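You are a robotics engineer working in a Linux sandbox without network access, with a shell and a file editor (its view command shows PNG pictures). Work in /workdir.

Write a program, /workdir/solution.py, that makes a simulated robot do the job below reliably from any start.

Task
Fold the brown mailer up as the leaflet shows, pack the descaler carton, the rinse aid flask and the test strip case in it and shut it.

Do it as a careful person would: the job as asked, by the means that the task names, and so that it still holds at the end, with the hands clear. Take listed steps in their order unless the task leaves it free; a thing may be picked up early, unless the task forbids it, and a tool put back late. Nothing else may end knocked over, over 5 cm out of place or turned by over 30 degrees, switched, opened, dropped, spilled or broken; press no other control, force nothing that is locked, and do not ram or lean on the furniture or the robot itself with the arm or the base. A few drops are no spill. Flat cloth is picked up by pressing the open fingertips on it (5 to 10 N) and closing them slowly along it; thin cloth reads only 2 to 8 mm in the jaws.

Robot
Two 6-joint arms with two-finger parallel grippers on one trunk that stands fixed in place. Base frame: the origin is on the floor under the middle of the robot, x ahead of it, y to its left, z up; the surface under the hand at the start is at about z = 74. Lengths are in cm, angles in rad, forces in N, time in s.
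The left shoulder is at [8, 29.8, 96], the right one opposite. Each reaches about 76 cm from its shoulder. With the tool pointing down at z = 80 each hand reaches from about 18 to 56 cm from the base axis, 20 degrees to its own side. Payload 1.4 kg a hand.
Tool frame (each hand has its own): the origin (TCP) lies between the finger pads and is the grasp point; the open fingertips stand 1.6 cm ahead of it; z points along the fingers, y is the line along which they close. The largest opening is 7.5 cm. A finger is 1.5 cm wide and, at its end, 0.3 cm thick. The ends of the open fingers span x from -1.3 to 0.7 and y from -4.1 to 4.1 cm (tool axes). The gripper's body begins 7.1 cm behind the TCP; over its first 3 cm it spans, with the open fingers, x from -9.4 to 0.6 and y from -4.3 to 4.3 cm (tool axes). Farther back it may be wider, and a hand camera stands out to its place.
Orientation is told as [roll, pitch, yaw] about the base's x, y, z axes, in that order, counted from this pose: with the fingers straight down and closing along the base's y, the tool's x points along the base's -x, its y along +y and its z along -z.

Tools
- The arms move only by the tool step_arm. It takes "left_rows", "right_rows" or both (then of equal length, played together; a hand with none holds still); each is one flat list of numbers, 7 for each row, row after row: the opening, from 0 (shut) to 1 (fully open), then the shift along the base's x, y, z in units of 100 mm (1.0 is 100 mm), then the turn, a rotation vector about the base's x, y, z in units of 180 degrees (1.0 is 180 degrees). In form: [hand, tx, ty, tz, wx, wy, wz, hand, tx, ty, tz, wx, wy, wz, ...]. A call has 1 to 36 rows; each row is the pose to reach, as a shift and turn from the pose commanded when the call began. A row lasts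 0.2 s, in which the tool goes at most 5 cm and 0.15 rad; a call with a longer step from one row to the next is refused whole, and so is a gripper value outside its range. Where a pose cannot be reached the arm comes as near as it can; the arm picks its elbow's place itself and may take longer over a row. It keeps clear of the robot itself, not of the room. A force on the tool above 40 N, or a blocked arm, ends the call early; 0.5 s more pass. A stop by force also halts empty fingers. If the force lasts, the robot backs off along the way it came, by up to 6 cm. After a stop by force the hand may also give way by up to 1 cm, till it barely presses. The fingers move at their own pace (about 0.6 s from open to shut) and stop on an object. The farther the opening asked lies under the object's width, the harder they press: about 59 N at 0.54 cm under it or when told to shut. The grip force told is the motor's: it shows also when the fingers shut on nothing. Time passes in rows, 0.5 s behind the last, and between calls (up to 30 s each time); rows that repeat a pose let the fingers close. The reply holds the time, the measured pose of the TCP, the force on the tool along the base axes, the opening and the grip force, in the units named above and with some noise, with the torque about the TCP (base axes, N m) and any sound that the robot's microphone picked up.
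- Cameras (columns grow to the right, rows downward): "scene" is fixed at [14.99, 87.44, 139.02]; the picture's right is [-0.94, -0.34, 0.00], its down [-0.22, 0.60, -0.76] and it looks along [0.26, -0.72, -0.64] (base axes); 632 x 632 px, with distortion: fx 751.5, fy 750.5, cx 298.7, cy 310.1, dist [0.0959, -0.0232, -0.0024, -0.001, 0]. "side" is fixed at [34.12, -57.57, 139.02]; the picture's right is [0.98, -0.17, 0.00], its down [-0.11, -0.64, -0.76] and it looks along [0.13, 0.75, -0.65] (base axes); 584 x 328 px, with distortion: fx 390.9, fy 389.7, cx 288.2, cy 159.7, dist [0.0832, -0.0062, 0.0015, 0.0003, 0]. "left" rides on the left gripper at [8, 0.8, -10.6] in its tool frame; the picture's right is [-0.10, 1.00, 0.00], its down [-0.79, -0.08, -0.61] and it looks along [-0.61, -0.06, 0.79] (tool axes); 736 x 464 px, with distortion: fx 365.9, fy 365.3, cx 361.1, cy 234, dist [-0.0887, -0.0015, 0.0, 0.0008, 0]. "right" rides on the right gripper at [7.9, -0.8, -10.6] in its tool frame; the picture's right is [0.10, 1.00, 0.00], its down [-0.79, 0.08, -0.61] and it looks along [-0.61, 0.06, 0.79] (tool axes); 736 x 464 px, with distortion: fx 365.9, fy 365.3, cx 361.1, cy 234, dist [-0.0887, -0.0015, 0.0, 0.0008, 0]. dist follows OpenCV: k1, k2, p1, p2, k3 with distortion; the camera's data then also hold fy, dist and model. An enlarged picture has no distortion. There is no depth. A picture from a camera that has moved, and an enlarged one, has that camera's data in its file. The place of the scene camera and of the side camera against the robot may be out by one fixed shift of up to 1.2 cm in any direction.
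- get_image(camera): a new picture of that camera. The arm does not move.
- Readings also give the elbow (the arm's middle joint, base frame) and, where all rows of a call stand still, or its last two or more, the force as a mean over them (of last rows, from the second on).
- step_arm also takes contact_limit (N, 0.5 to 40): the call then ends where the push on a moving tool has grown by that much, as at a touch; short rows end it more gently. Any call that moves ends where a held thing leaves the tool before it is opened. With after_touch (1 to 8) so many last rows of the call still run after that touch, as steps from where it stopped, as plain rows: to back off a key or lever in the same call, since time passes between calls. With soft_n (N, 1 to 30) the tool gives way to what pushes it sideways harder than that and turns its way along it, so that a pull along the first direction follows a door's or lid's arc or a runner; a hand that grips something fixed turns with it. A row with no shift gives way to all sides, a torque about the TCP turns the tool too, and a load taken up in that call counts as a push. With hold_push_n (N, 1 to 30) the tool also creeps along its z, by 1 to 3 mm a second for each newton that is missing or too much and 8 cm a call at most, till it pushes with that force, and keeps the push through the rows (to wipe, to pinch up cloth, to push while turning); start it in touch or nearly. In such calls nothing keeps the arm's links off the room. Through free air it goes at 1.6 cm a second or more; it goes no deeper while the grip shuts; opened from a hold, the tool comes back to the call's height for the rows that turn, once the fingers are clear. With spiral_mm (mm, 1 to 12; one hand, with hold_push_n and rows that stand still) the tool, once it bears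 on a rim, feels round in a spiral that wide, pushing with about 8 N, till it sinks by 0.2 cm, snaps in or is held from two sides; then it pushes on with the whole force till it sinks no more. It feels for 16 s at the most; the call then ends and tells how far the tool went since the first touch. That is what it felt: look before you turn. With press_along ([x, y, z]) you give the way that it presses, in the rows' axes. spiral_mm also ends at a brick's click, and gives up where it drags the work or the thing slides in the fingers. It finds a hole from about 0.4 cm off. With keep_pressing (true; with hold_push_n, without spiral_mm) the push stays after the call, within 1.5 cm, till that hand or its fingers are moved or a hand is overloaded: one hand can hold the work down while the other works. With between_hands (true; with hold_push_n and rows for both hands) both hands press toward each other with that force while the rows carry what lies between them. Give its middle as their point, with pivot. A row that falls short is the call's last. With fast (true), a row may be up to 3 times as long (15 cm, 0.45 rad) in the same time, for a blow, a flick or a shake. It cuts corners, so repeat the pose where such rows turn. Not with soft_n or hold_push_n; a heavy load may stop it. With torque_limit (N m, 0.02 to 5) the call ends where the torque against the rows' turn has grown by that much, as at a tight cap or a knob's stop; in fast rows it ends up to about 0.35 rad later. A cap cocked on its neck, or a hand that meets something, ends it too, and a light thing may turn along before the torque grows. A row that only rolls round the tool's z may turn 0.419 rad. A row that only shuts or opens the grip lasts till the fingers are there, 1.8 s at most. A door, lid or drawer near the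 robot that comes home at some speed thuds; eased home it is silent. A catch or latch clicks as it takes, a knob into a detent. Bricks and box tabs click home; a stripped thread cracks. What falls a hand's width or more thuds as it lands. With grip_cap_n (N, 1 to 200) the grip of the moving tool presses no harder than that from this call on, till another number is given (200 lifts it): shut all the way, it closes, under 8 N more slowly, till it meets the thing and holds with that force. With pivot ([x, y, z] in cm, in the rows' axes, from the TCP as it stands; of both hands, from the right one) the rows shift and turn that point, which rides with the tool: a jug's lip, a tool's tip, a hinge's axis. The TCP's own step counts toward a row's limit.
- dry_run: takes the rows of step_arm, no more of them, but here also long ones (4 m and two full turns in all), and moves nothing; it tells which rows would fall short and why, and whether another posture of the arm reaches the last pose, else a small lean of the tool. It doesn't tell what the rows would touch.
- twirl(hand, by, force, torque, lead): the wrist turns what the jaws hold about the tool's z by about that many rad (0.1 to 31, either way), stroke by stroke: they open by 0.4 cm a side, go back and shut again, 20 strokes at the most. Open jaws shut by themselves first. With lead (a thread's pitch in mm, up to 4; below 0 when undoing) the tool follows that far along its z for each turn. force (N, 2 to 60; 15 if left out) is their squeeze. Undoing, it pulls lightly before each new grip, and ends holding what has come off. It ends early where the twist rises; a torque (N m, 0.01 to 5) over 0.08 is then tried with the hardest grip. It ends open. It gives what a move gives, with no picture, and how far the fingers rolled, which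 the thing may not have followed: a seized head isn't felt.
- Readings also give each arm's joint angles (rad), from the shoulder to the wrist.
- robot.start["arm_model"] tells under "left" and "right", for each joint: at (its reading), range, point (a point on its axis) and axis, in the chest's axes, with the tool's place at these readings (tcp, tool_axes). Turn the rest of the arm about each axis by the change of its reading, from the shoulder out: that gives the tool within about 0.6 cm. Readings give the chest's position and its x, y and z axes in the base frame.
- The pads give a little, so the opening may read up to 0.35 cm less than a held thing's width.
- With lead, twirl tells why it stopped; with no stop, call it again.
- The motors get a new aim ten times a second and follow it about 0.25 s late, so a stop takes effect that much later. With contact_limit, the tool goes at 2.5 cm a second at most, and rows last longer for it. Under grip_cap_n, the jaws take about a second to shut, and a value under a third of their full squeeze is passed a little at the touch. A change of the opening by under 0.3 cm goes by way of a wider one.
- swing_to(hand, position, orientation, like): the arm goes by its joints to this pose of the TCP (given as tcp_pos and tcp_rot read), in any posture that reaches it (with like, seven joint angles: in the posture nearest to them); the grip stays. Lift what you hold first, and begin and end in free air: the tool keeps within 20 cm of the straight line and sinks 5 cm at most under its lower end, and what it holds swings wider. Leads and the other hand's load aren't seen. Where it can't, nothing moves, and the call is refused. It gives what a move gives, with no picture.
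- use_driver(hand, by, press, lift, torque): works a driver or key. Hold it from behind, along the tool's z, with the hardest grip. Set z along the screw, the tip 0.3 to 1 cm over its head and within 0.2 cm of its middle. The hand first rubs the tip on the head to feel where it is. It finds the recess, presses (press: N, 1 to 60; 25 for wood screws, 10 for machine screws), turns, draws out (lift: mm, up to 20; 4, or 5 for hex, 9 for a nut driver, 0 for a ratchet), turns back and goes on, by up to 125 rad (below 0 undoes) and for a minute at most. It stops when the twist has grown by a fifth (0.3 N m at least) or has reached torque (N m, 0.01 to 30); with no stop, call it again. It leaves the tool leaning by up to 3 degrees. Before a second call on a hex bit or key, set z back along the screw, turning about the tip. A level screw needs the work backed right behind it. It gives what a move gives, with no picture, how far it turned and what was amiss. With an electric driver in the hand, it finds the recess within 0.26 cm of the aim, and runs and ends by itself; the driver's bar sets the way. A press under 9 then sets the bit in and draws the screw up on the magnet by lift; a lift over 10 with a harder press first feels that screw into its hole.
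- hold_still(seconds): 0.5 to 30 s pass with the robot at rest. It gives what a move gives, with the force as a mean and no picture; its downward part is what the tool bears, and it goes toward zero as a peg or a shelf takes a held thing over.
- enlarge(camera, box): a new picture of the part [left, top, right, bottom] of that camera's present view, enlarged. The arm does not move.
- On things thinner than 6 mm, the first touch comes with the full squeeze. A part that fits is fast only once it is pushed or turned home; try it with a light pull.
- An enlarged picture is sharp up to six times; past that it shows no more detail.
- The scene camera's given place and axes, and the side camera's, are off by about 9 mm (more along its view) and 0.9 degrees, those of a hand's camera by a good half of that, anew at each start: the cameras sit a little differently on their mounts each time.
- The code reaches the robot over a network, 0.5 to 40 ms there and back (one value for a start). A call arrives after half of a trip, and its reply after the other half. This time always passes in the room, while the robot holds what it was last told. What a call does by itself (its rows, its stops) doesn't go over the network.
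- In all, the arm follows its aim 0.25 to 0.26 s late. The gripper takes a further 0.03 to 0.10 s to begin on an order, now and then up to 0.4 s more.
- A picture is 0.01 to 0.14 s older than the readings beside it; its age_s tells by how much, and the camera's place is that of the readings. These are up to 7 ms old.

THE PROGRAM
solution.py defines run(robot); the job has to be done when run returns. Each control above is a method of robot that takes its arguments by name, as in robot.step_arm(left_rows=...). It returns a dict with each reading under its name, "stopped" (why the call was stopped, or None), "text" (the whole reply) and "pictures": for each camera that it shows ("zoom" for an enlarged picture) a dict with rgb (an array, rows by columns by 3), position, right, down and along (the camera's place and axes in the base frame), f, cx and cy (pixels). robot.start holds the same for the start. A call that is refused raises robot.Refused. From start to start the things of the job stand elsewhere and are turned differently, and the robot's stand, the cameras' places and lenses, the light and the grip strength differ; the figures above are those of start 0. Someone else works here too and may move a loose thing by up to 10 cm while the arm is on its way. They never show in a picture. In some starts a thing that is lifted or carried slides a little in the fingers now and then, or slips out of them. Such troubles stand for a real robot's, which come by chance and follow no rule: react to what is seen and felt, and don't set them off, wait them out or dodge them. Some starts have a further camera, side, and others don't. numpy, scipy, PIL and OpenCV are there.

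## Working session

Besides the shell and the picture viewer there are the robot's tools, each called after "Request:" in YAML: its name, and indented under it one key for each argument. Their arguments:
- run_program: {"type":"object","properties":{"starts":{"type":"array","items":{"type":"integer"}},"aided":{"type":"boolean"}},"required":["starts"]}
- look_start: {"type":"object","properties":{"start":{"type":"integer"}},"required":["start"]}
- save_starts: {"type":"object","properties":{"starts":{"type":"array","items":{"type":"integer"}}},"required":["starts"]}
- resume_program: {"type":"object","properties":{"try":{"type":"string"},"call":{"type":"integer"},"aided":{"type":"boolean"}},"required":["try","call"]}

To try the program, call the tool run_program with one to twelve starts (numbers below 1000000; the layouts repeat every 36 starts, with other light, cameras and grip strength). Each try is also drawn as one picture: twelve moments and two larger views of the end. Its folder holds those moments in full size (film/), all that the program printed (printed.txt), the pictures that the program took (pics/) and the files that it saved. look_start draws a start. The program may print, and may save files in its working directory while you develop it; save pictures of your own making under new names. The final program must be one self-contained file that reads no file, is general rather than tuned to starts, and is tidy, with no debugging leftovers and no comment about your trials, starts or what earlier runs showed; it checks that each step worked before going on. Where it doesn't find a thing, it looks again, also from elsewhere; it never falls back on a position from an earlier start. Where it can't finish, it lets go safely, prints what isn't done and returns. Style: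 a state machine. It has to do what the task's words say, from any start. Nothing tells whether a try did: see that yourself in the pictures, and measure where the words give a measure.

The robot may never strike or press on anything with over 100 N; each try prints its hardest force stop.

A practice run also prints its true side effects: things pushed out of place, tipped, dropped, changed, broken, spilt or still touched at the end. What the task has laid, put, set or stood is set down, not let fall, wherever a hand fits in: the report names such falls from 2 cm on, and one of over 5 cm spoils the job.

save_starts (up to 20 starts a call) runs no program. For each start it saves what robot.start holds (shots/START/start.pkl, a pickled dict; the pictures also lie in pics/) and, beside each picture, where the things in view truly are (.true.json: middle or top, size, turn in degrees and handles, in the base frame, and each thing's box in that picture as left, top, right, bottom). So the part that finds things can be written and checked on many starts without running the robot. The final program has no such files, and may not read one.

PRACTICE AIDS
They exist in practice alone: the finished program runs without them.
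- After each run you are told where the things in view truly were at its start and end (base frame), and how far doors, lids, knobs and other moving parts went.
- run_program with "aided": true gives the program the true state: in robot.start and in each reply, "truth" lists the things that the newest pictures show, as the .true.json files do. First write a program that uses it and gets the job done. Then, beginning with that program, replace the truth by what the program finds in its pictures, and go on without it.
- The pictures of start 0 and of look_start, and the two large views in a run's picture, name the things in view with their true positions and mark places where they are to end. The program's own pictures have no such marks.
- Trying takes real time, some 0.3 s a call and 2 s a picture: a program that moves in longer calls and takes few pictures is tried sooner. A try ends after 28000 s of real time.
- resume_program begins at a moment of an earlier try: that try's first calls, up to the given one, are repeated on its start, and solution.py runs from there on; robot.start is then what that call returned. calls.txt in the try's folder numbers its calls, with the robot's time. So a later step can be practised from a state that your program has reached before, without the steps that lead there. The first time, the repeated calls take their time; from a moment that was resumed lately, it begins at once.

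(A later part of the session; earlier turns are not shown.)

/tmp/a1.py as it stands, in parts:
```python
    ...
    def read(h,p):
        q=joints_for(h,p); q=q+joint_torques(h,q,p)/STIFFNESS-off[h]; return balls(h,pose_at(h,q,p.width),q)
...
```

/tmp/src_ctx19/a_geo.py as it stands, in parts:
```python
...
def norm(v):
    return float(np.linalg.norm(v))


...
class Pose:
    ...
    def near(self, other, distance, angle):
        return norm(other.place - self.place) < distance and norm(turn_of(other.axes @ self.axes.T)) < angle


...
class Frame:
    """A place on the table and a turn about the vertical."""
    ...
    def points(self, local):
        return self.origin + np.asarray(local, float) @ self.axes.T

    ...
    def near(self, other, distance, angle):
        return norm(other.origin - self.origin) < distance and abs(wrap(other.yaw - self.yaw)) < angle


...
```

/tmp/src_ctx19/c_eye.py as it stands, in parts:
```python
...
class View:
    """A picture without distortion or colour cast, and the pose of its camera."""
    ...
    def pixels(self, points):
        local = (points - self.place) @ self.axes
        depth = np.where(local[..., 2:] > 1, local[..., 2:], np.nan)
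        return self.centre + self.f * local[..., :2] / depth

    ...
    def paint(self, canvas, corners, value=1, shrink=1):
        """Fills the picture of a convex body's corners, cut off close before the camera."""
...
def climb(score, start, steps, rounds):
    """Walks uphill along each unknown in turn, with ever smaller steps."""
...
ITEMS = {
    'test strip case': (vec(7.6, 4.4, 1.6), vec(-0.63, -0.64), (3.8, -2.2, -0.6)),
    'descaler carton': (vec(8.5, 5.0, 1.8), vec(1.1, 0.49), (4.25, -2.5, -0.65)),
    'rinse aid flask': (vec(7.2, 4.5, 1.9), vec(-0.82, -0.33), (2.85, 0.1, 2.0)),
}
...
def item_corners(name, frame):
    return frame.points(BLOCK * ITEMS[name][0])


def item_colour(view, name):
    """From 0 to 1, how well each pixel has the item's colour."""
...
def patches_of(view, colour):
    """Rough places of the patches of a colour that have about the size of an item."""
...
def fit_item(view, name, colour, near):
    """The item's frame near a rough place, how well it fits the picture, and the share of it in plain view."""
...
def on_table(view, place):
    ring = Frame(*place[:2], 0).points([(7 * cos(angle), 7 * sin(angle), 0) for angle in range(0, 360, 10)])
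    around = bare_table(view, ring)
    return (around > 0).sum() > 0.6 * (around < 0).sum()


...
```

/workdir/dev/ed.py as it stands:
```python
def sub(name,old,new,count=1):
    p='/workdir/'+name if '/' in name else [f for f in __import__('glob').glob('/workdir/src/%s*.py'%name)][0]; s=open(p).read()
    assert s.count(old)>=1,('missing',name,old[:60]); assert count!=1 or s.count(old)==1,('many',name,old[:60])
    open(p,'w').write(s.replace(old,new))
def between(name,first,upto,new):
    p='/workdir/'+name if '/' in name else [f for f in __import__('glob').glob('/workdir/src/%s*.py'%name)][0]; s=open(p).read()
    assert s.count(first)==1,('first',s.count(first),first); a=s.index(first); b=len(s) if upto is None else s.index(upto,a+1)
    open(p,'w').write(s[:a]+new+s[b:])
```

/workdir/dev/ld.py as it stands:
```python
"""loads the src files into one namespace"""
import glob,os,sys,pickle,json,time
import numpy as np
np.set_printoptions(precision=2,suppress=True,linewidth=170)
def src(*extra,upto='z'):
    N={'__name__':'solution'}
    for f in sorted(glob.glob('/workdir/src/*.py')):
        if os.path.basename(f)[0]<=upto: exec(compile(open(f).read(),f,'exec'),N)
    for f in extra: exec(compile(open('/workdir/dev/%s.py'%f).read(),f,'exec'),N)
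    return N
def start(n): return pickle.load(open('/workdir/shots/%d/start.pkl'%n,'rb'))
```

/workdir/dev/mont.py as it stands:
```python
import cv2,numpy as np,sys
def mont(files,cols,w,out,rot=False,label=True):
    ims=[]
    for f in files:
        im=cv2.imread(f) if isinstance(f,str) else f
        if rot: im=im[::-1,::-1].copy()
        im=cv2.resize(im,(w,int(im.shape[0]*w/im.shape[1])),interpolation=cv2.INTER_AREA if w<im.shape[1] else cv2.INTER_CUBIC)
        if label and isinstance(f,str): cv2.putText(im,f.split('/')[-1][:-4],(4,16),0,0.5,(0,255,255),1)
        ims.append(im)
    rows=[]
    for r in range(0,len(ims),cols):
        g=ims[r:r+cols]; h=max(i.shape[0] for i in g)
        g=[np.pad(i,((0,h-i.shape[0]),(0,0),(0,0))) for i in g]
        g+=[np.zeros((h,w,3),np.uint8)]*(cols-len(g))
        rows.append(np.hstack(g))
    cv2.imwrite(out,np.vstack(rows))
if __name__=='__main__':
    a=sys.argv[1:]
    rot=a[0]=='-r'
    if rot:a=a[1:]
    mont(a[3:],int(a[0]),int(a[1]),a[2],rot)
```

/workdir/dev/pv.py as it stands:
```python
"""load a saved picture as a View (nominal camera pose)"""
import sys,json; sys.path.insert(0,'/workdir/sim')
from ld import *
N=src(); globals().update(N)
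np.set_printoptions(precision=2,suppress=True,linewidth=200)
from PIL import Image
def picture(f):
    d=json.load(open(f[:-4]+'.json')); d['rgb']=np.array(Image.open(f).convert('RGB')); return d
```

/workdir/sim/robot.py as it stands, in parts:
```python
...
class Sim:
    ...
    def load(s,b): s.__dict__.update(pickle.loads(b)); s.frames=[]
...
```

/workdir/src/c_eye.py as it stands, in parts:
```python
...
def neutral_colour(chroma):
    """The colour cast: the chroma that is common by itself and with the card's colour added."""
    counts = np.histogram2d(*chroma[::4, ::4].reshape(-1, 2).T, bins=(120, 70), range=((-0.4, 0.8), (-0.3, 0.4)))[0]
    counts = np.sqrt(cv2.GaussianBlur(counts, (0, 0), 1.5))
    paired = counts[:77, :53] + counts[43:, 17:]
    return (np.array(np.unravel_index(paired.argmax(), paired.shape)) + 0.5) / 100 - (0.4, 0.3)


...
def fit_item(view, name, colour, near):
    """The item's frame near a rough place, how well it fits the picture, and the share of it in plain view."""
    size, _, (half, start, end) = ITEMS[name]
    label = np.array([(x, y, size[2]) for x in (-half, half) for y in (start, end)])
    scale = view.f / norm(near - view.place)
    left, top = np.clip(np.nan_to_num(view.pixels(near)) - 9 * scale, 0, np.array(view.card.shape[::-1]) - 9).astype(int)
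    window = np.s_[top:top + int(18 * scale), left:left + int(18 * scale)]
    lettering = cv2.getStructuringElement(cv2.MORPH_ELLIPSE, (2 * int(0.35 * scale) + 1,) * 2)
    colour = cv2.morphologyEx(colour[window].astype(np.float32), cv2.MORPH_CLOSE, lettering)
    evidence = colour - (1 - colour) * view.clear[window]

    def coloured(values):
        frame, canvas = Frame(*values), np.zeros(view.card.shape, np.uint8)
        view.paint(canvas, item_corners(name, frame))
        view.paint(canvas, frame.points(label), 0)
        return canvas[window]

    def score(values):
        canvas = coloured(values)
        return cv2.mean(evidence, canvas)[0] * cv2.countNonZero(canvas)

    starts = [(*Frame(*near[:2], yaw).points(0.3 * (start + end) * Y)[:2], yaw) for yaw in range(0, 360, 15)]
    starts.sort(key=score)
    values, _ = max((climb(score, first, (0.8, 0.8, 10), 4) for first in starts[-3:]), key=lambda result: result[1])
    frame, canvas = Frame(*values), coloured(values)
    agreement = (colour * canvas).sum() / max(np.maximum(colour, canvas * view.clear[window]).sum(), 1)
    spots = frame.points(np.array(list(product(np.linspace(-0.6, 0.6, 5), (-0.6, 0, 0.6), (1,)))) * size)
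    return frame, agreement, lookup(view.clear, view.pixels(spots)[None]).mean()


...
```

```bash
cd /workdir; cat > dev/ib.py <<'E'
"""item detector bench over run pictures: prints agreement per picture where a patch exists"""
exec(open('/workdir/dev/pv.py').read())
import glob,pickle,time
out={};t=time.process_time()
for run in sorted(glob.glob('runs/081_*')+glob.glob('runs/077_*')):
    fs=sorted(glob.glob(run+'/pics/*_left.png')+glob.glob(run+'/pics/*_right.png'))
    for f in fs[:16]+fs[16::5]:
        v=View(picture(f))
        for name in ITEMS:
            if (name.endswith('flask'))!=f.endswith('left.png'): continue
            c=item_colour(v,name)
            fits=[fit_item(v,name,c,p) for p in patches_of(v,c) if on_table(v,p)]
            if fits:
                fr,a,s=max(fits,key=lambda x:x[1]); out[f,name]=(*fr.origin[:2],fr.yaw,a,s)
pickle.dump(out,open(sys.argv[1],'wb')); print(len(out),time.process_time()-t)
E
sim/run dev/ib.py /tmp/ib_old.pkl &
sleep 3
sim/run - <<'E'
from ed import *
sub('c','''    """The colour cast: the chroma that is common by itself and with the card's colour added."""''','''    """The colour cast: a weak chroma that is common by itself and with the card's colour added."""''')
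sub('c','''    paired = counts[:77, :53] + counts[43:, 17:]
    return (np.array(np.unravel_index(paired.argmax(), paired.shape)) + 0.5) / 100 - (0.4, 0.3)
''','''    casts = (np.indices((77, 53)).reshape(2, -1).T + 0.5) / 100 - (0.4, 0.3)
    paired = (counts[:77, :53] + counts[43:, 17:]).ravel()
    return casts[np.argmax(paired * np.exp(-3 * (casts ** 2).sum(1)))]
''')
sub('c','''    starts = [(*Frame(*near[:2], yaw).points(0.3 * (start + end) * Y)[:2], yaw) for yaw in range(0, 360, 15)]
    starts.sort(key=score)
    values, _ = max((climb(score, first, (0.8, 0.8, 10), 4) for first in starts[-3:]), key=lambda result: result[1])
''','''    starts = sorted(((*Frame(*near[:2], yaw).points(aside * Y)[:2], yaw) for yaw in range(0, 360, 15) for aside in (-0.7, 0, 0.7)),
                    key=score)
    fits = [climb(score, first, (0.8, 0.8, 10), 4) for first in starts[-2:]]
    fits += [climb(score, values + (0, 0, 180), (0.8, 0.8, 10), 4) for values, _ in fits]
    values, _ = max(fits, key=lambda fit: fit[1])
''')
E
sim/run dev/ib.py /tmp/ib_new.pkl; wait
sim/run - <<'E'
import pickle,numpy as np
a=pickle.load(open('/tmp/ib_old.pkl','rb'));b=pickle.load(open('/tmp/ib_new.pkl','rb'))
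print(set(a)^set(b))
for name in ('flask','case','carton'):
    ks=[k for k in a if k in b and k[1].endswith(name) and a[k][4]>0.9]
    print(name,len(ks),np.percentile([a[k][3] for k in ks],(0,2,5,10,25,50)).round(2),np.percentile([b[k][3] for k in ks],(0,2,5,10,25,50)).round(2))
for k in a:
    if k in b and (abs(a[k][3]-b[k][3])>0.06 or (b[k][3]<0.68 and b[k][4]>0.6)): print(k,np.round(a[k],2),np.round(b[k],2))
E
```

```text
325 27.766278102999998
326 30.614259349
{('runs/081_start100/pics/498_left.png', 'rinse aid flask')}
flask 77 [0.14 0.23 0.36 0.42 0.48 0.62] [0.14 0.23 0.36 0.43 0.55 0.68]
case 90 [0.23 0.24 0.26 0.43 0.63 0.77] [0.23 0.23 0.27 0.51 0.64 0.77]
carton 58 [0.27 0.3  0.37 0.41 0.53 0.72] [0.27 0.31 0.36 0.45 0.65 0.72]
('runs/077_start10/pics/000_left.png', 'rinse aid flask') [  45.8    28.67 -122.5     0.62    1.  ] [  45.53   28.7  -116.25    0.63    1.  ]
('runs/077_start10/pics/000_right.png', 'test strip case') [ 42.44 -18.58 -65.     0.64   1.  ] [ 42.49 -18.64 -65.     0.64   1.  ]
('runs/077_start10/pics/004_left.png', 'rinse aid flask') [  45.48   28.62 -115.      0.63    1.  ] [  45.65   28.9  -113.75    0.63    1.  ]
('runs/077_start10/pics/005_right.png', 'test strip case') [ 42.45 -18.57 -65.     0.64   1.  ] [ 42.57 -18.8  -65.     0.65   1.  ]
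('runs/077_start10/pics/017_left.png', 'rinse aid flask') [  45.07   28.91 -115.      0.64    0.93] [  45.37   28.83 -123.75    0.64    0.93]
('runs/077_start10/pics/019_left.png', 'rinse aid flask') [  44.02   27.85 -125.      0.6     1.  ] [  43.98   27.81 -125.      0.6     1.  ]
('runs/077_start10/pics/039_right.png', 'descaler carton') [ 30.46 -28.95 146.25   0.66   1.  ] [ 30.54 -29.03 147.5    0.66   1.  ]
('runs/077_start10/pics/263_right.png', 'descaler carton') [ 52.66 -30.92  61.25   0.46   0.6 ] [  52.64  -30.87 -117.5     0.74    0.6 ]
('runs/077_start10/pics/477_right.png', 'descaler carton') [  49.63  -29.62 -130.      0.65    0.4 ] [ 5.205e+01 -2.994e+01  1.500e+02  1.300e-01  3.300e-01]
('runs/077_start10/pics/499_right.png', 'descaler carton') [  49.15  -27.89 -121.25    0.46    0.87] [  49.17  -27.96 -118.75    0.46    0.87]
('runs/077_start10/pics/544_left.png', 'rinse aid flask') [45.71 29.75 -3.75  0.74  0.2 ] [ 45.97  29.71 176.25   0.81   0.2 ]
('runs/077_start10/pics/595_right.png', 'descaler carton') [ 52.36 -30.36  50.     0.43   1.  ] [  53.32  -30.77 -115.      0.47    1.  ]
('runs/077_start10/pics/623_right.png', 'descaler carton') [ 51.09 -29.53  72.5    0.52   1.  ] [  50.52  -29.01 -116.25    0.71    1.  ]
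('runs/077_start13/pics/000_left.png', 'rinse aid flask') [  52.37   24.15 -131.25    0.36    1.  ] [  52.02   23.9  -130.      0.36    1.  ]
('runs/077_start13/pics/004_left.png', 'rinse aid flask') [  51.67   23.3  -130.      0.36    1.  ] [  52.07   23.84 -131.25    0.36    1.  ]
('runs/077_start13/pics/022_left.png', 'rinse aid flask') [ 53.7   22.13 -35.     0.56   1.  ] [ 53.13  22.11 -35.     0.55   1.  ]
('runs/077_start13/pics/217_left.png', 'rinse aid flask') [ 55.59  24.   -87.5    0.58   1.  ] [55.72 24.03 91.25  0.75  1.  ]
('runs/077_start13/pics/330_left.png', 'rinse aid flask') [54.55 23.63 -5.    0.64  0.33] [ 55.98  24.82 102.5    0.7    0.4 ]
('runs/077_start13/pics/365_left.png', 'rinse aid flask') [ 55.06  25.03 -61.25   0.47   0.6 ] [56.62 24.66 95.    0.74  0.73]
('runs/077_start13/pics/421_left.png', 'rinse aid flask') [ 55.37  24.84 -68.75   0.49   0.67] [56.73 24.56 90.    0.75  0.8 ]
('runs/077_start13/pics/467_left.png', 'rinse aid flask') [ 54.95  24.58 -60.     0.47   0.6 ] [56.54 24.23 92.5   0.73  0.73]
('runs/077_start13/pics/516_left.png', 'rinse aid flask') [ 55.26  24.89 -67.5    0.48   0.6 ] [56.71 24.54 92.5   0.74  0.73]
('runs/077_start13/pics/532_right.png', 'test strip case') [ 52.34 -25.52  15.     0.52   1.  ] [ 52.41 -25.38  16.25   0.52   1.  ]
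('runs/077_start13/pics/567_left.png', 'rinse aid flask') [ 54.89  24.83 -58.75   0.47   0.6 ] [56.68 24.58 95.    0.74  0.67]
('runs/077_start13/pics/583_left.png', 'rinse aid flask') [  58.41   26.6  -177.5     0.59    1.  ] [ 58.35  26.57 177.5    0.59   1.  ]
('runs/077_start14/pics/000_left.png', 'rinse aid flask') [ 53.12  30.4  -45.     0.46   1.  ] [ 52.67  30.18 -55.     0.46   1.  ]
('runs/077_start14/pics/000_right.png', 'descaler carton') [  42.62  -40.07 -178.75    0.67    1.  ] [  42.6   -40.04 -178.75    0.68    1.  ]
('runs/077_start14/pics/004_left.png', 'rinse aid flask') [ 53.03  30.46 -47.5    0.46   1.  ] [ 52.68  30.31 -55.     0.46   1.  ]
('runs/077_start14/pics/005_right.png', 'descaler carton') [  42.61  -40.1  -178.75    0.67    1.  ] [  42.59  -40.06 -178.75    0.68    1.  ]
('runs/077_start14/pics/031_right.png', 'descaler carton') [ 44.85 -39.1  178.75   0.64   0.93] [  44.85  -39.15 -180.      0.64    0.93]
('runs/077_start14/pics/033_right.png', 'descaler carton') [ 42.21 -37.62 171.25   0.5    0.2 ] [ 41.83 -37.44 130.     0.     0.27]
('runs/077_start14/pics/038_right.png', 'descaler carton') [ 38.18 -33.49   1.25   0.51   1.  ] [ 38.12 -33.02 177.5    0.68   1.  ]
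('runs/077_start17/pics/000_right.png', 'test strip case') [ 54.15 -18.32 165.     0.35   1.  ] [ 54.25 -18.11 165.     0.35   1.  ]
('runs/077_start17/pics/005_right.png', 'test strip case') [ 54.14 -17.68 172.5    0.35   1.  ] [ 54.1  -17.93 165.     0.35   1.  ]
('runs/077_start17/pics/037_right.png', 'descaler carton') [ 41.08 -30.8  -68.75   0.43   1.  ] [ 41.45 -30.72 -61.25   0.44   1.  ]
('runs/077_start17/pics/445_left.png', 'rinse aid flask') [  43.41   38.69 -116.25    0.37    1.  ] [42.27 39.55 67.5   0.37  1.  ]
('runs/077_start5/pics/014_left.png', 'rinse aid flask') [ 61.53  19.38 -25.     0.62   1.  ] [ 61.5   19.4  -23.75   0.61   1.  ]
('runs/077_start5/pics/021_left.png', 'rinse aid flask') [  63.98   21.12 -155.      0.47    1.  ] [  63.69   21.66 -151.25    0.47    1.  ]
('runs/077_start5/pics/025_right.png', 'descaler carton') [ 50.69 -39.33  32.5    0.6    0.87] [ 50.56 -39.35  32.5    0.6    0.87]
('runs/077_start5/pics/042_left.png', 'rinse aid flask') [ 60.02  19.77 -40.     0.6    0.7 ] [ 59.77  19.95 -40.     0.59   0.67]
('runs/077_start5/pics/183_left.png', 'rinse aid flask') [ 59.21  24.3  -25.     0.63   1.  ] [ 59.3   24.46 -22.5    0.62   1.  ]
('runs/077_start5/pics/240_left.png', 'rinse aid flask') [ 59.32  24.46 -25.     0.64   1.  ] [ 59.13  24.55 -25.     0.63   1.  ]
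('runs/077_start5/pics/297_left.png', 'rinse aid flask') [ 59.33  24.48 -25.     0.63   1.  ] [ 59.13  24.57 -25.     0.63   1.  ]
('runs/077_start5/pics/436_left.png', 'rinse aid flask') [ 58.68  23.52 -60.     0.55   1.  ] [ 58.75  23.54 -58.75   0.55   1.  ]
('runs/077_start5/pics/462_left.png', 'rinse aid flask') [59.6  24.73 -7.5   0.59  1.  ] [59.73 24.69 -8.75  0.59  1.  ]
('runs/077_start5/pics/568_left.png', 'rinse aid flask') [ 62.58  24.37 -25.     0.65   1.  ] [ 62.58  24.36 -25.     0.65   1.  ]
('runs/077_start6/pics/016_left.png', 'rinse aid flask') [ 59.67 -38.3  -58.75   0.14   1.  ] [ 59.63 -38.26 -58.75   0.14   1.  ]
('runs/077_start6/pics/019_left.png', 'rinse aid flask') [ 31.97  46.12 -10.     0.67   0.93] [ 31.9   45.98 -10.     0.67   0.93]
('runs/077_start6/pics/021_left.png', 'rinse aid flask') [ 30.26  46.25 -95.     0.5    1.  ] [ 30.36  46.08 -97.5    0.51   1.  ]
('runs/077_start6/pics/025_right.png', 'descaler carton') [  32.49   -4.4  -172.5     0.45    1.  ] [  32.43   -4.31 -171.25    0.45    1.  ]
('runs/077_start6/pics/032_right.png', 'descaler carton') [34.38 -8.13 10.    0.65  1.  ] [34.46 -8.12 11.25  0.65  1.  ]
('runs/077_start6/pics/037_right.png', 'test strip case') [  53.82  -11.3  -180.      0.67    1.  ] [  53.8   -11.33 -180.      0.67    1.  ]
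('runs/077_start6/pics/037_right.png', 'descaler carton') [35.28 -8.6  10.    0.56  1.  ] [35.25 -8.56 11.25  0.56  1.  ]
('runs/077_start6/pics/135_right.png', 'test strip case') [49.86 44.44 95.    0.57  1.  ] [49.69 44.42 92.5   0.56  1.  ]
('runs/077_start6/pics/190_right.png', 'test strip case') [50.09 44.18 98.75  0.58  1.  ] [49.97 44.76 90.    0.55  1.  ]
('runs/077_start6/pics/208_right.png', 'test strip case') [ 49.4   44.28 165.     0.53   1.  ] [49.89 44.97 90.    0.55  1.  ]
('runs/077_start6/pics/387_right.png', 'test strip case') [ 49.6   43.8  100.     0.62   1.  ] [ 49.84  43.65 105.     0.62   1.  ]
('runs/077_start6/pics/532_right.png', 'descaler carton') [  50.29   27.26 -110.      0.29    1.  ] [52.59 27.6  65.    0.31  1.  ]
('runs/077_start6/pics/639_right.png', 'descaler carton') [38.93  2.02 65.    0.33  1.  ] [38.64  1.84 70.    0.33  1.  ]
('runs/081_start100/pics/000_left.png', 'rinse aid flask') [  61.04   38.97 -150.      0.41    1.  ] [  60.68   38.91 -147.5     0.42    1.  ]
('runs/081_start100/pics/004_left.png', 'rinse aid flask') [  60.63   38.56 -150.      0.42    1.  ] [  60.26   38.5  -150.      0.41    1.  ]
('runs/081_start100/pics/019_left.png', 'rinse aid flask') [  59.21   37.61 -120.      0.54    1.  ] [  59.47   37.78 -118.75    0.53    1.  ]
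('runs/081_start100/pics/021_left.png', 'rinse aid flask') [  60.09   36.95 -125.      0.67    1.  ] [  59.85   36.65 -120.      0.68    1.  ]
('runs/081_start100/pics/025_right.png', 'test strip case') [ 45.97 -11.8  120.     0.67   1.  ] [ 45.9  -11.82 122.5    0.67   1.  ]
('runs/081_start100/pics/025_right.png', 'descaler carton') [ 26.65 -12.86 -80.     0.49   1.  ] [ 26.58 -12.88 -81.25   0.49   1.  ]
('runs/081_start100/pics/027_right.png', 'descaler carton') [ 31.9  -11.95 110.     0.42   0.73] [ 31.87 -12.01 108.75   0.42   0.73]
('runs/081_start100/pics/032_right.png', 'descaler carton') [ 29.34 -12.97 -87.5    0.64   0.93] [ 29.39 -12.67 -87.5    0.63   0.93]
('runs/081_start101/pics/000_left.png', 'rinse aid flask') [ 39.12  42.63 -57.5    0.45   1.  ] [ 39.68  42.87 121.25   0.76   1.  ]
('runs/081_start101/pics/000_right.png', 'test strip case') [ 48.91 -18.75 135.     0.54   1.  ] [ 48.89 -18.66 135.     0.54   1.  ]
('runs/081_start101/pics/000_right.png', 'descaler carton') [ 40.14 -17.49 -82.5    0.65   1.  ] [ 40.18 -17.59 -82.5    0.65   1.  ]
('runs/081_start101/pics/004_left.png', 'rinse aid flask') [ 39.09  42.51 -58.75   0.46   1.  ] [ 39.67  42.94 122.5    0.75   1.  ]
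('runs/081_start101/pics/005_right.png', 'test strip case') [ 49.   -18.92 136.25   0.54   1.  ] [ 48.67 -18.44 132.5    0.54   1.  ]
('runs/081_start101/pics/005_right.png', 'descaler carton') [ 40.16 -17.59 -82.5    0.64   1.  ] [ 40.17 -17.55 -82.5    0.64   1.  ]
('runs/081_start101/pics/016_left.png', 'rinse aid flask') [38.49 39.87 27.5   0.55  0.56] [ 39.25  41.96 130.     0.7    0.53]
('runs/081_start101/pics/019_left.png', 'rinse aid flask') [ 37.57  40.52 -12.5    0.46   1.  ] [ 37.82  40.96 125.     0.67   1.  ]
('runs/081_start101/pics/021_left.png', 'rinse aid flask') [ 35.36  38.07 -32.5    0.53   1.  ] [ 35.41  37.65 138.75   0.57   1.  ]
('runs/081_start101/pics/035_right.png', 'descaler carton') [ 40.59 -17.18  81.25   0.43   1.  ] [ 39.75 -17.46 -82.5    0.69   1.  ]
('runs/081_start101/pics/037_right.png', 'test strip case') [ 51.1  -16.71 135.     0.23   1.  ] [ 49.86 -17.63 -42.5    0.23   1.  ]
('runs/081_start101/pics/037_right.png', 'descaler carton') [ 39.12 -17.82 -63.75   0.38   1.  ] [ 40.83 -17.1  118.75   0.37   1.  ]
('runs/081_start101/pics/232_right.png', 'test strip case') [ 27.44 -26.96 -60.     0.42   0.2 ] [ 29.87 -25.14 120.     0.71   0.6 ]
('runs/081_start101/pics/335_right.png', 'descaler carton') [ 59.31 -26.25  27.5    0.5    0.93] [  59.06  -26.05 -152.5     0.74    0.93]
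('runs/081_start101/pics/372_right.png', 'test strip case') [ 29.6  -25.94 110.     0.59   1.  ] [ 29.49 -25.95 110.     0.59   1.  ]
('runs/081_start101/pics/372_right.png', 'descaler carton') [ 59.79 -27.36 -38.75   0.41   1.  ] [ 59.77 -27.25 -37.5    0.41   1.  ]
('runs/081_start101/pics/531_right.png', 'descaler carton') [  51.75  -22.59 -138.75    0.61    0.73] [ 53.06 -24.16  40.     0.6    0.67]
('runs/081_start102/pics/000_left.png', 'rinse aid flask') [ 36.44  40.68 -43.75   0.48   1.  ] [ 37.09  41.43 137.5    0.73   1.  ]
('runs/081_start102/pics/004_left.png', 'rinse aid flask') [ 36.44  40.59 -41.25   0.48   1.  ] [ 37.09  41.44 138.75   0.72   1.  ]
('runs/081_start102/pics/009_left.png', 'rinse aid flask') [ 47.25 -41.93  92.5    0.49   1.  ] [ 47.66 -41.76  92.5    0.49   1.  ]
('runs/081_start102/pics/018_left.png', 'rinse aid flask') [ 37.37  42.48 -45.     0.57   1.  ] [ 37.65  42.61 132.5    0.72   1.  ]
('runs/081_start102/pics/021_left.png', 'rinse aid flask') [  35.07   44.96 -107.5     0.25    1.  ] [  35.36   44.74 -107.5     0.25    1.  ]
('runs/081_start102/pics/038_right.png', 'test strip case') [ 42.97 -12.58 140.     0.23   1.  ] [ 42.88 -12.47 140.     0.23   1.  ]
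('runs/081_start102/pics/038_right.png', 'descaler carton') [ 25.58 -22.07 -82.5    0.68   1.  ] [ 25.57 -22.04 -82.5    0.68   1.  ]
('runs/081_start102/pics/044_left.png', 'rinse aid flask') [ 36.83  40.74 -42.5    0.44   1.  ] [ 36.78  40.69 137.5    0.7    1.  ]
('runs/081_start102/pics/209_right.png', 'test strip case') [ 43.03 -12.03 145.     0.24   1.  ] [ 42.93 -12.22 145.     0.24   1.  ]
('runs/081_start102/pics/246_left.png', 'rinse aid flask') [ 36.23  41.14 -43.75   0.54   1.  ] [ 37.18  42.09 136.25   0.73   1.  ]
('runs/081_start102/pics/580_left.png', 'rinse aid flask') [  40.99   40.42 -108.75    0.2     1.  ] [  41.17   40.52 -107.5     0.2     1.  ]
('runs/081_start102/pics/633_left.png', 'rinse aid flask') [ 37.99  41.27 -41.25   0.77   0.27] [ 37.85  41.18 142.5    0.87   0.27]
('runs/081_start102/pics/671_left.png', 'rinse aid flask') [ 48.34 -40.05 -71.25   0.57   1.  ] [ 48.31 -40.13 -72.5    0.56   1.  ]
('runs/081_start102/pics/752_left.png', 'rinse aid flask') [ 48.18 -37.78 -65.     0.56   1.  ] [ 48.32 -38.11 -65.     0.56   1.  ]
('runs/081_start102/pics/772_left.png', 'rinse aid flask') [ 36.95  39.72 -40.     0.39   1.  ] [ 37.    39.8  137.5    0.69   1.  ]
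('runs/081_start102/pics/813_left.png', 'rinse aid flask') [ 36.74  40.78 -42.5    0.44   1.  ] [ 36.74  40.74 137.5    0.69   1.  ]
('runs/081_start102/pics/854_right.png', 'descaler carton') [39.57  4.3  70.    0.27  1.  ] [39.5   4.11 70.    0.27  1.  ]
('runs/081_start103/pics/000_right.png', 'test strip case') [ 50.26 -35.58  93.75   0.58   1.  ] [ 50.13 -34.82  95.     0.58   1.  ]
('runs/081_start103/pics/005_right.png', 'test strip case') [ 50.2  -35.05  93.75   0.58   1.  ] [ 50.14 -34.97  95.     0.58   1.  ]
('runs/081_start103/pics/033_right.png', 'descaler carton') [  32.92  -26.56 -141.25    0.65    0.4 ] [  32.59  -25.28 -168.75    0.55    0.4 ]
('runs/081_start103/pics/038_right.png', 'descaler carton') [ 35.8  -29.56  40.     0.41   1.  ] [  33.89  -27.02 -136.25    0.71    1.  ]
('runs/081_start103/pics/285_right.png', 'test strip case') [ 48.83 -34.95  11.25   0.65   0.07] [  49.41  -34.42 -178.75    0.81    0.2 ]
('runs/081_start103/pics/408_right.png', 'descaler carton') [ 29.91 -35.2  -51.25   0.68   0.2 ] [ 28.22 -33.77 -35.     0.94   0.13]
('runs/081_start103/pics/497_right.png', 'descaler carton') [ 26.85 -33.14 -31.25   0.68   0.8 ] [ 29.17 -32.41 147.5    0.94   1.  ]
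('runs/081_start103/pics/521_left.png', 'rinse aid flask') [29.04 30.32 31.25  0.66  1.  ] [29.04 30.29 30.    0.66  1.  ]
('runs/081_start104/pics/000_right.png', 'test strip case') [ 52.91  -6.3  -52.5    0.63   1.  ] [ 53.03  -6.37 -47.5    0.64   1.  ]
('runs/081_start104/pics/005_right.png', 'test strip case') [ 52.98  -6.28 -45.     0.64   1.  ] [ 52.88  -6.38 -50.     0.64   1.  ]
('runs/081_start104/pics/016_left.png', 'rinse aid flask') [  29.05   42.36 -116.25    0.64    0.73] [  29.02   42.36 -115.      0.64    0.73]
('runs/081_start104/pics/019_left.png', 'rinse aid flask') [  28.45   41.46 -121.25    0.43    1.  ] [  28.02   41.36 -117.5     0.44    1.  ]
('runs/081_start104/pics/021_left.png', 'rinse aid flask') [  28.08   41.85 -112.5     0.53    1.  ] [  28.05   41.8  -115.      0.53    1.  ]
('runs/081_start104/pics/033_right.png', 'test strip case') [ 53.33  -5.85 -47.5    0.68   1.  ] [ 53.43  -5.97 -50.     0.68   1.  ]
('runs/081_start104/pics/035_right.png', 'test strip case') [ 54.73  -4.68 150.     0.44   1.  ] [ 53.73  -6.47 -48.75   0.7    1.  ]
('runs/081_start104/pics/038_right.png', 'test strip case') [ 52.72  -5.94 -47.5    0.66   1.  ] [ 52.59  -5.72 -45.     0.67   1.  ]
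('runs/081_start104/pics/038_right.png', 'descaler carton') [ 35.64 -21.71  86.25   0.39   1.  ] [  33.33  -21.51 -110.      0.72    1.  ]
('runs/081_start104/pics/090_right.png', 'test strip case') [  53.85   41.09 -110.      0.25    1.  ] [  53.56   41.67 -110.      0.25    1.  ]
('runs/081_start104/pics/122_right.png', 'test strip case') [  49.97   30.49 -120.      0.47    0.2 ] [50.59 34.42 30.    0.62  0.2 ]
('runs/081_start104/pics/174_right.png', 'test strip case') [ 52.3   40.09 170.     0.32   1.  ] [51.4  39.85 82.5   0.3   1.  ]
('runs/081_start104/pics/361_left.png', 'rinse aid flask') [  27.93   42.49 -101.25    0.44    1.  ] [  27.98   42.47 -103.75    0.45    1.  ]
('runs/081_start104/pics/386_right.png', 'test strip case') [51.3  39.67 75.    0.26  1.  ] [  51.27   39.69 -105.      0.23    1.  ]
('runs/081_start104/pics/433_right.png', 'test strip case') [50.91 39.18 71.25  0.25  1.  ] [ 52.08  37.74 -17.5    0.37   1.  ]
('runs/081_start105/pics/012_left.png', 'rinse aid flask') [ 53.84 -56.41 100.     0.55   1.  ] [ 53.99 -56.29 100.     0.55   1.  ]
('runs/081_start105/pics/036_right.png', 'test strip case') [ 51.98 -33.86  60.     0.79   0.27] [ 54.12 -33.25 -30.     0.87   0.27]
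('runs/081_start105/pics/038_right.png', 'test strip case') [ 56.06 -31.18 133.75   0.59   1.  ] [ 54.93 -32.41 -43.75   0.59   1.  ]
('runs/081_start105/pics/161_right.png', 'test strip case') [ 50.87 -31.02 -20.     0.67   0.24] [ 52.99 -32.   -30.     0.91   0.33]
('runs/081_start105/pics/228_right.png', 'test strip case') [ 53.53 -32.64 -31.25   0.87   0.2 ] [ 55.76 -34.22 142.5    0.66   0.33]
('runs/081_start105/pics/389_right.png', 'test strip case') [ 51.91 -30.17 172.5    0.5    1.  ] [ 51.41 -31.61 -26.25   0.6    1.  ]
```

```bash
cd /workdir; cat > /tmp/v.py <<'E'
exec(open('/workdir/dev/pv.py').read())
from mont import mont
ims=[]
F,C,D='rinse aid flask','test strip case','descaler carton'
for f,name in (('077_start13/pics/000_left',F),('077_start14/pics/000_left',F),('077_start17/pics/000_right',C),('081_start100/pics/000_left',F),('077_start10/pics/000_left',F),('081_start103/pics/000_right',C),('077_start10/pics/595_right',D),('081_start101/pics/372_right',D),('077_start10/pics/499_right',D),('081_start104/pics/361_left',F),('081_start101/pics/000_right',D),('077_start13/pics/583_left',F)):
    f='runs/'+f+'.png'
    p=picture(f); v=View(p); c=item_colour(v,name)
    fr,a,s=max((fit_item(v,name,c,q) for q in patches_of(v,c) if on_table(v,q)),key=lambda x:x[1])
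    px=v.pixels(fr.origin).astype(int)-24; r=int(7*v.f/norm(fr.origin-v.place))
    im=p['rgb'][...,::-1].copy()
    w=np.s_[max(0,px[1]-r):px[1]+r,max(0,px[0]-r):px[0]+r]
    ims.append(cv2.resize(im[w],(420,420)))
    can=np.zeros(v.card.shape,np.uint8)
    size,_,(half,start,end)=ITEMS[name]
    v.paint(can,item_corners(name,fr)); v.paint(can,fr.points(np.array([(x,y,size[2]) for x in (-half,half) for y in (start,end)])),0)
    m=np.dstack([c*255,can*150,0*can]).astype(np.uint8)[24:-24,24:-24]
    ims.append(cv2.resize(m[w],(420,420)))
mont(ims,6,200,'/tmp/m.png')
E
sim/run /tmp/v.py
```

```text
(no output)
```

View /tmp/m.png

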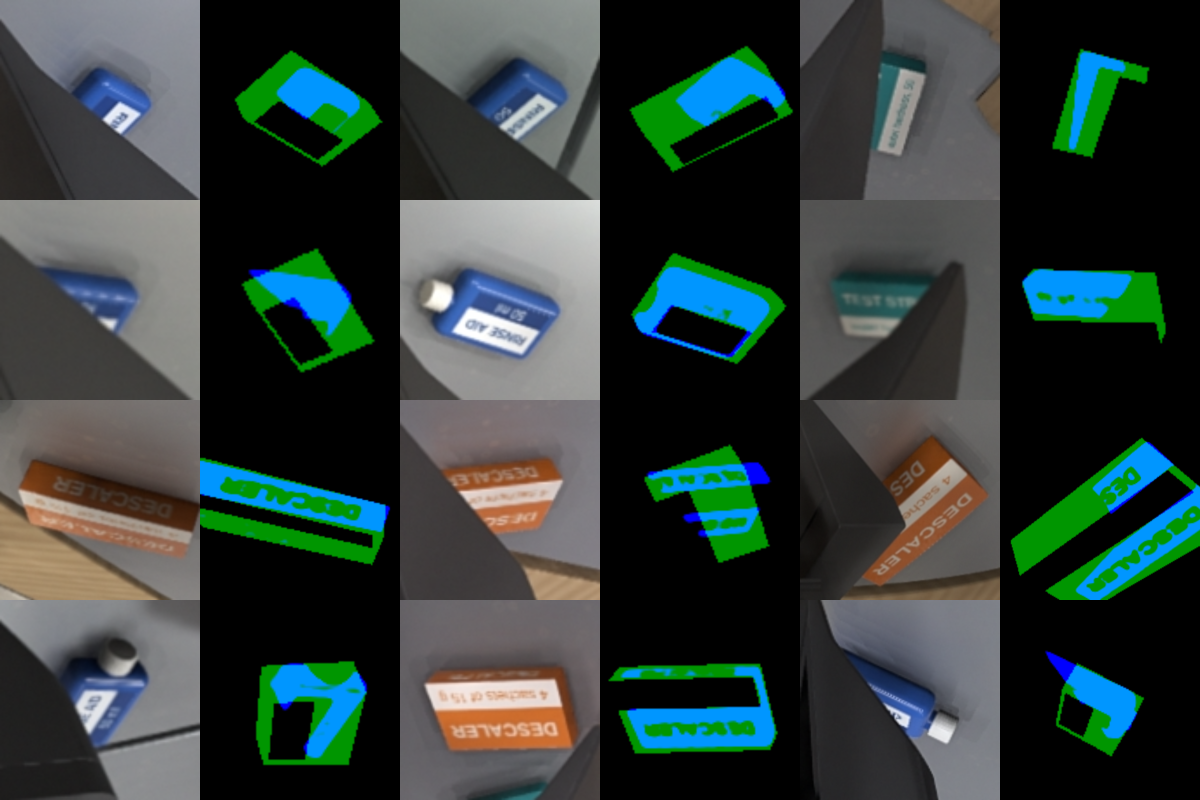

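```bash
cd /workdir; cat dev/show; for r in runs/07[7-9]_* runs/080*; do echo $r; tail -4 $r/printed.txt | cut -c1-330; done 2>&1 | head -70
```

```text
#!/bin/bash
# show RUN t0 t1 [grep-v]
echo "== $1"; awk -v a=$2 -v b=$3 '{t=$0; sub(/^ *[0-9]+ t */,"",t); t=t+0} t>=a && t<=b' /workdir/runs/$1/log.txt | grep -v "reach>\|>reach\|>park\|STATE insp\|STATE recov\|>descend${4:+\|$4}" | sed 's/  */ /g; s/\. / /g; s/\.\]/]/g; s/\[ /[/g; s/-0 /0 /g; s/ | $//; s/^ //; s/ (the readings are from after the stop)//; s/ cpu [0-9.]*//' | cut -c1-${W:-170}
runs/077_start10
pry front: an arm was stopped
pry front: an arm was stopped
The mailer is packed and shut.
surve@0 shift.dc@58 shift.tsc@85 shift.raf@113 ! find.raf@123 shift.raf@132 pry.lw@158 fold.lw@181 carry@238 pry.rw@258 fold.rw@282 fold.lw@334 crank@382 carry@436 pry.f@458 ! pry.f@477 ! pry.f@496 fold.f@518 twist.r@578 twist.l@652 pry.ri@729 roll.r@751 pry.li@806 roll.l@829 pack.tsc@890 pack.dc@922 pack.raf@952 carry@987 creas
runs/077_start13
fold front: an arm was stopped
tuck_in: the pinch on the lid does not hold
The mailer is packed and shut.
surve@0 shift.dc@58 shift.raf@88 shift.tsc@115 pry.rw@136 fold.rw@165 carry@218 pry.lw@241 fold.lw@261 crank@312 crank@366 carry@422 pry.f@441 fold.f@462 ! fold.f@493 twist.r@550 twist.l@628 pry.ri@702 roll.r@725 pry.li@785 roll.l@806 pack.tsc@863 pack.dc@894 pack.raf@926 carry@956 creas@980 tuck_@1006 ! press@1048 end t1095
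runs/077_start14
pry front: the left hand finds no way
pry front: the left hand finds no way
Not done: the step "pry front" keeps failing. Not packed: test strip case, descaler carton, rinse aid flask. The mailer is not shut.
surve@0 shift.raf@55 pry.rw@82 fold.rw@105 carry@155 pry.f@176 ! pry.f@187 ! pry.f@199 ! pry.f@210 ! pry.f@221 ! pry.f@231 ! pry.f@242 ! end t253
runs/077_start17
roll left: an arm was stopped
tuck_in: the pinch on the lid does not hold
The mailer is packed and shut.
surve@0 shift.raf@57 shift.dc@83 shift.tsc@107 pry.rw@132 ! fold.rw@156 carry@208 pry.f@235 ! pry.f@257 fold.f@280 carry@345 pry.lw@365 fold.lw@385 crank@436 twist.r@487 twist.l@566 pry.ri@640 roll.r@662 pry.li@718 ! pry.li@738 pry.li@760 roll.l@781 ! roll.l@811 pack.tsc@871 pack.dc@903 pack.raf@936 carry@965 creas@989 tuck_@101
runs/077_start5
tuck_in: the pinch on the lid does not hold
tuck_in: the pinch on the lid does not hold
The mailer is packed and shut.
surve@0 shift.raf@53 ! shift.raf@67 pry.f@89 pry.f@115 pry.f@139 fold.f@162 carry@217 pry.rw@240 fold.rw@261 pry.lw@308 fold.lw@331 crank@378 twist.r@430 twist.l@503 pry.ri@576 roll.r@594 pry.li@652 roll.l@675 pack.tsc@732 pack.dc@732 pack.tsc@764 shift.tsc@764 drag.tsc@764 pack.tsc@780 pack.raf@804 carry@834 creas@856 tuck_@884
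runs/077_start6
pack test strip case: the test strip case lies elsewhere now
pack rinse aid flask: the rinse aid flask is not under the hand
The mailer is packed and shut.
surve@0 shift.dc@58 ! shift.dc@72 ! shift.dc@80 shift.tsc@116 pry.f@146 pry.f@173 fold.f@198 carry@262 ! carry@279 pry.rw@303 fold.rw@327 pry.lw@374 fold.lw@397 crank@452 carry@506 twist.r@528 twist.l@604 pry.ri@679 roll.r@699 pry.li@753 roll.l@775 pack.tsc@832 ! pack.dc@847 pack.tsc@878 pack.raf@912 ! find.raf@918 pack.raf@931 
runs/078_start5
tuck_in: the pinch on the lid does not hold
tuck_in: the pinch on the lid does not hold
The mailer is packed and shut.
tuck_@884 ! tuck_@922 ! tuck_@944 end t988
runs/079_start5
tuck_in: the pinch on the lid does not hold
The mailer is packed and shut.
tuck_@884 ! tuck_@923 end t965
runs/080_start5
The mailer is packed and shut.
tuck_@884 end t946
```

```bash
cd /workdir; ls runs/081_start105 runs/081_start105/film; tail -12 runs/081_start105/calls.txt | cut -c1-150; cat runs/081_start105/printed.txt; grep -n "def lid_pressing" -A32 src/f_moves.py
```

```text
runs/081_start105:
calls.txt
film
film.png
pics
printed.txt
solution.py

runs/081_start105/film:
00_0s.png
01_34s.png
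02_71s.png
03_109s.png
04_154s.png
05_218s.png
06_304s.png
07_425s.png
08_590s.png
09_690s.png
10_809s.png
11_942s.png
507 924.6 s step_arm
508 927.2 s step_arm
509 928.8 s step_arm
510 930.0 s step_arm
511 931.6 s step_arm
512 932.7 s step_arm
513 933.9 s step_arm
514 935.5 s step_arm
515 938.2 s step_arm
516 942.2 s step_arm
517 942.2 s get_image
518 942.3 s get_image
tuck_in: the pinch on the lid does not hold
The mailer is packed and shut.
326:def lid_pressing(wall, rest, pinch, lean):
327-    """From a pinch of this width, the finger on the tuck flap lifts off and the one on the lid presses it home."""
328-    def at(lid, slope, width, push, out=CARD / 2):
329-        point = lid_point(wall, lid, 0, -0.93 * pinch, out)
330-        return tips_at(point, -way(Y, slope), X, width, -push * Z, Y, lean)
331-
332-    return {'over': [at(rest, 90, FULL_WIDTH, 0, 6)],
333-            'down': [at(rest, 90, FULL_WIDTH, 0, 1)],
334-            'lift': [at(rest, rest - 33, pinch, 0), at(rest + 1, 114, pinch + 0.35, 4), at(rest + 2, 100, pinch + 0.35, 5),
335-                     at(rest + 5, 90, pinch + 1, 5)],
336-            'press': [at(min(175, rest + 8), 90, FULL_WIDTH, 5), at(175, 90, FULL_WIDTH, 6), at(180, 90, FULL_WIDTH, 8), at(181, 90, FULL_WIDTH, 11)],
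337-            'leave': [at(180, 90, FULL_WIDTH, 0, out) for out in (0.3, 2, 8)]}
```

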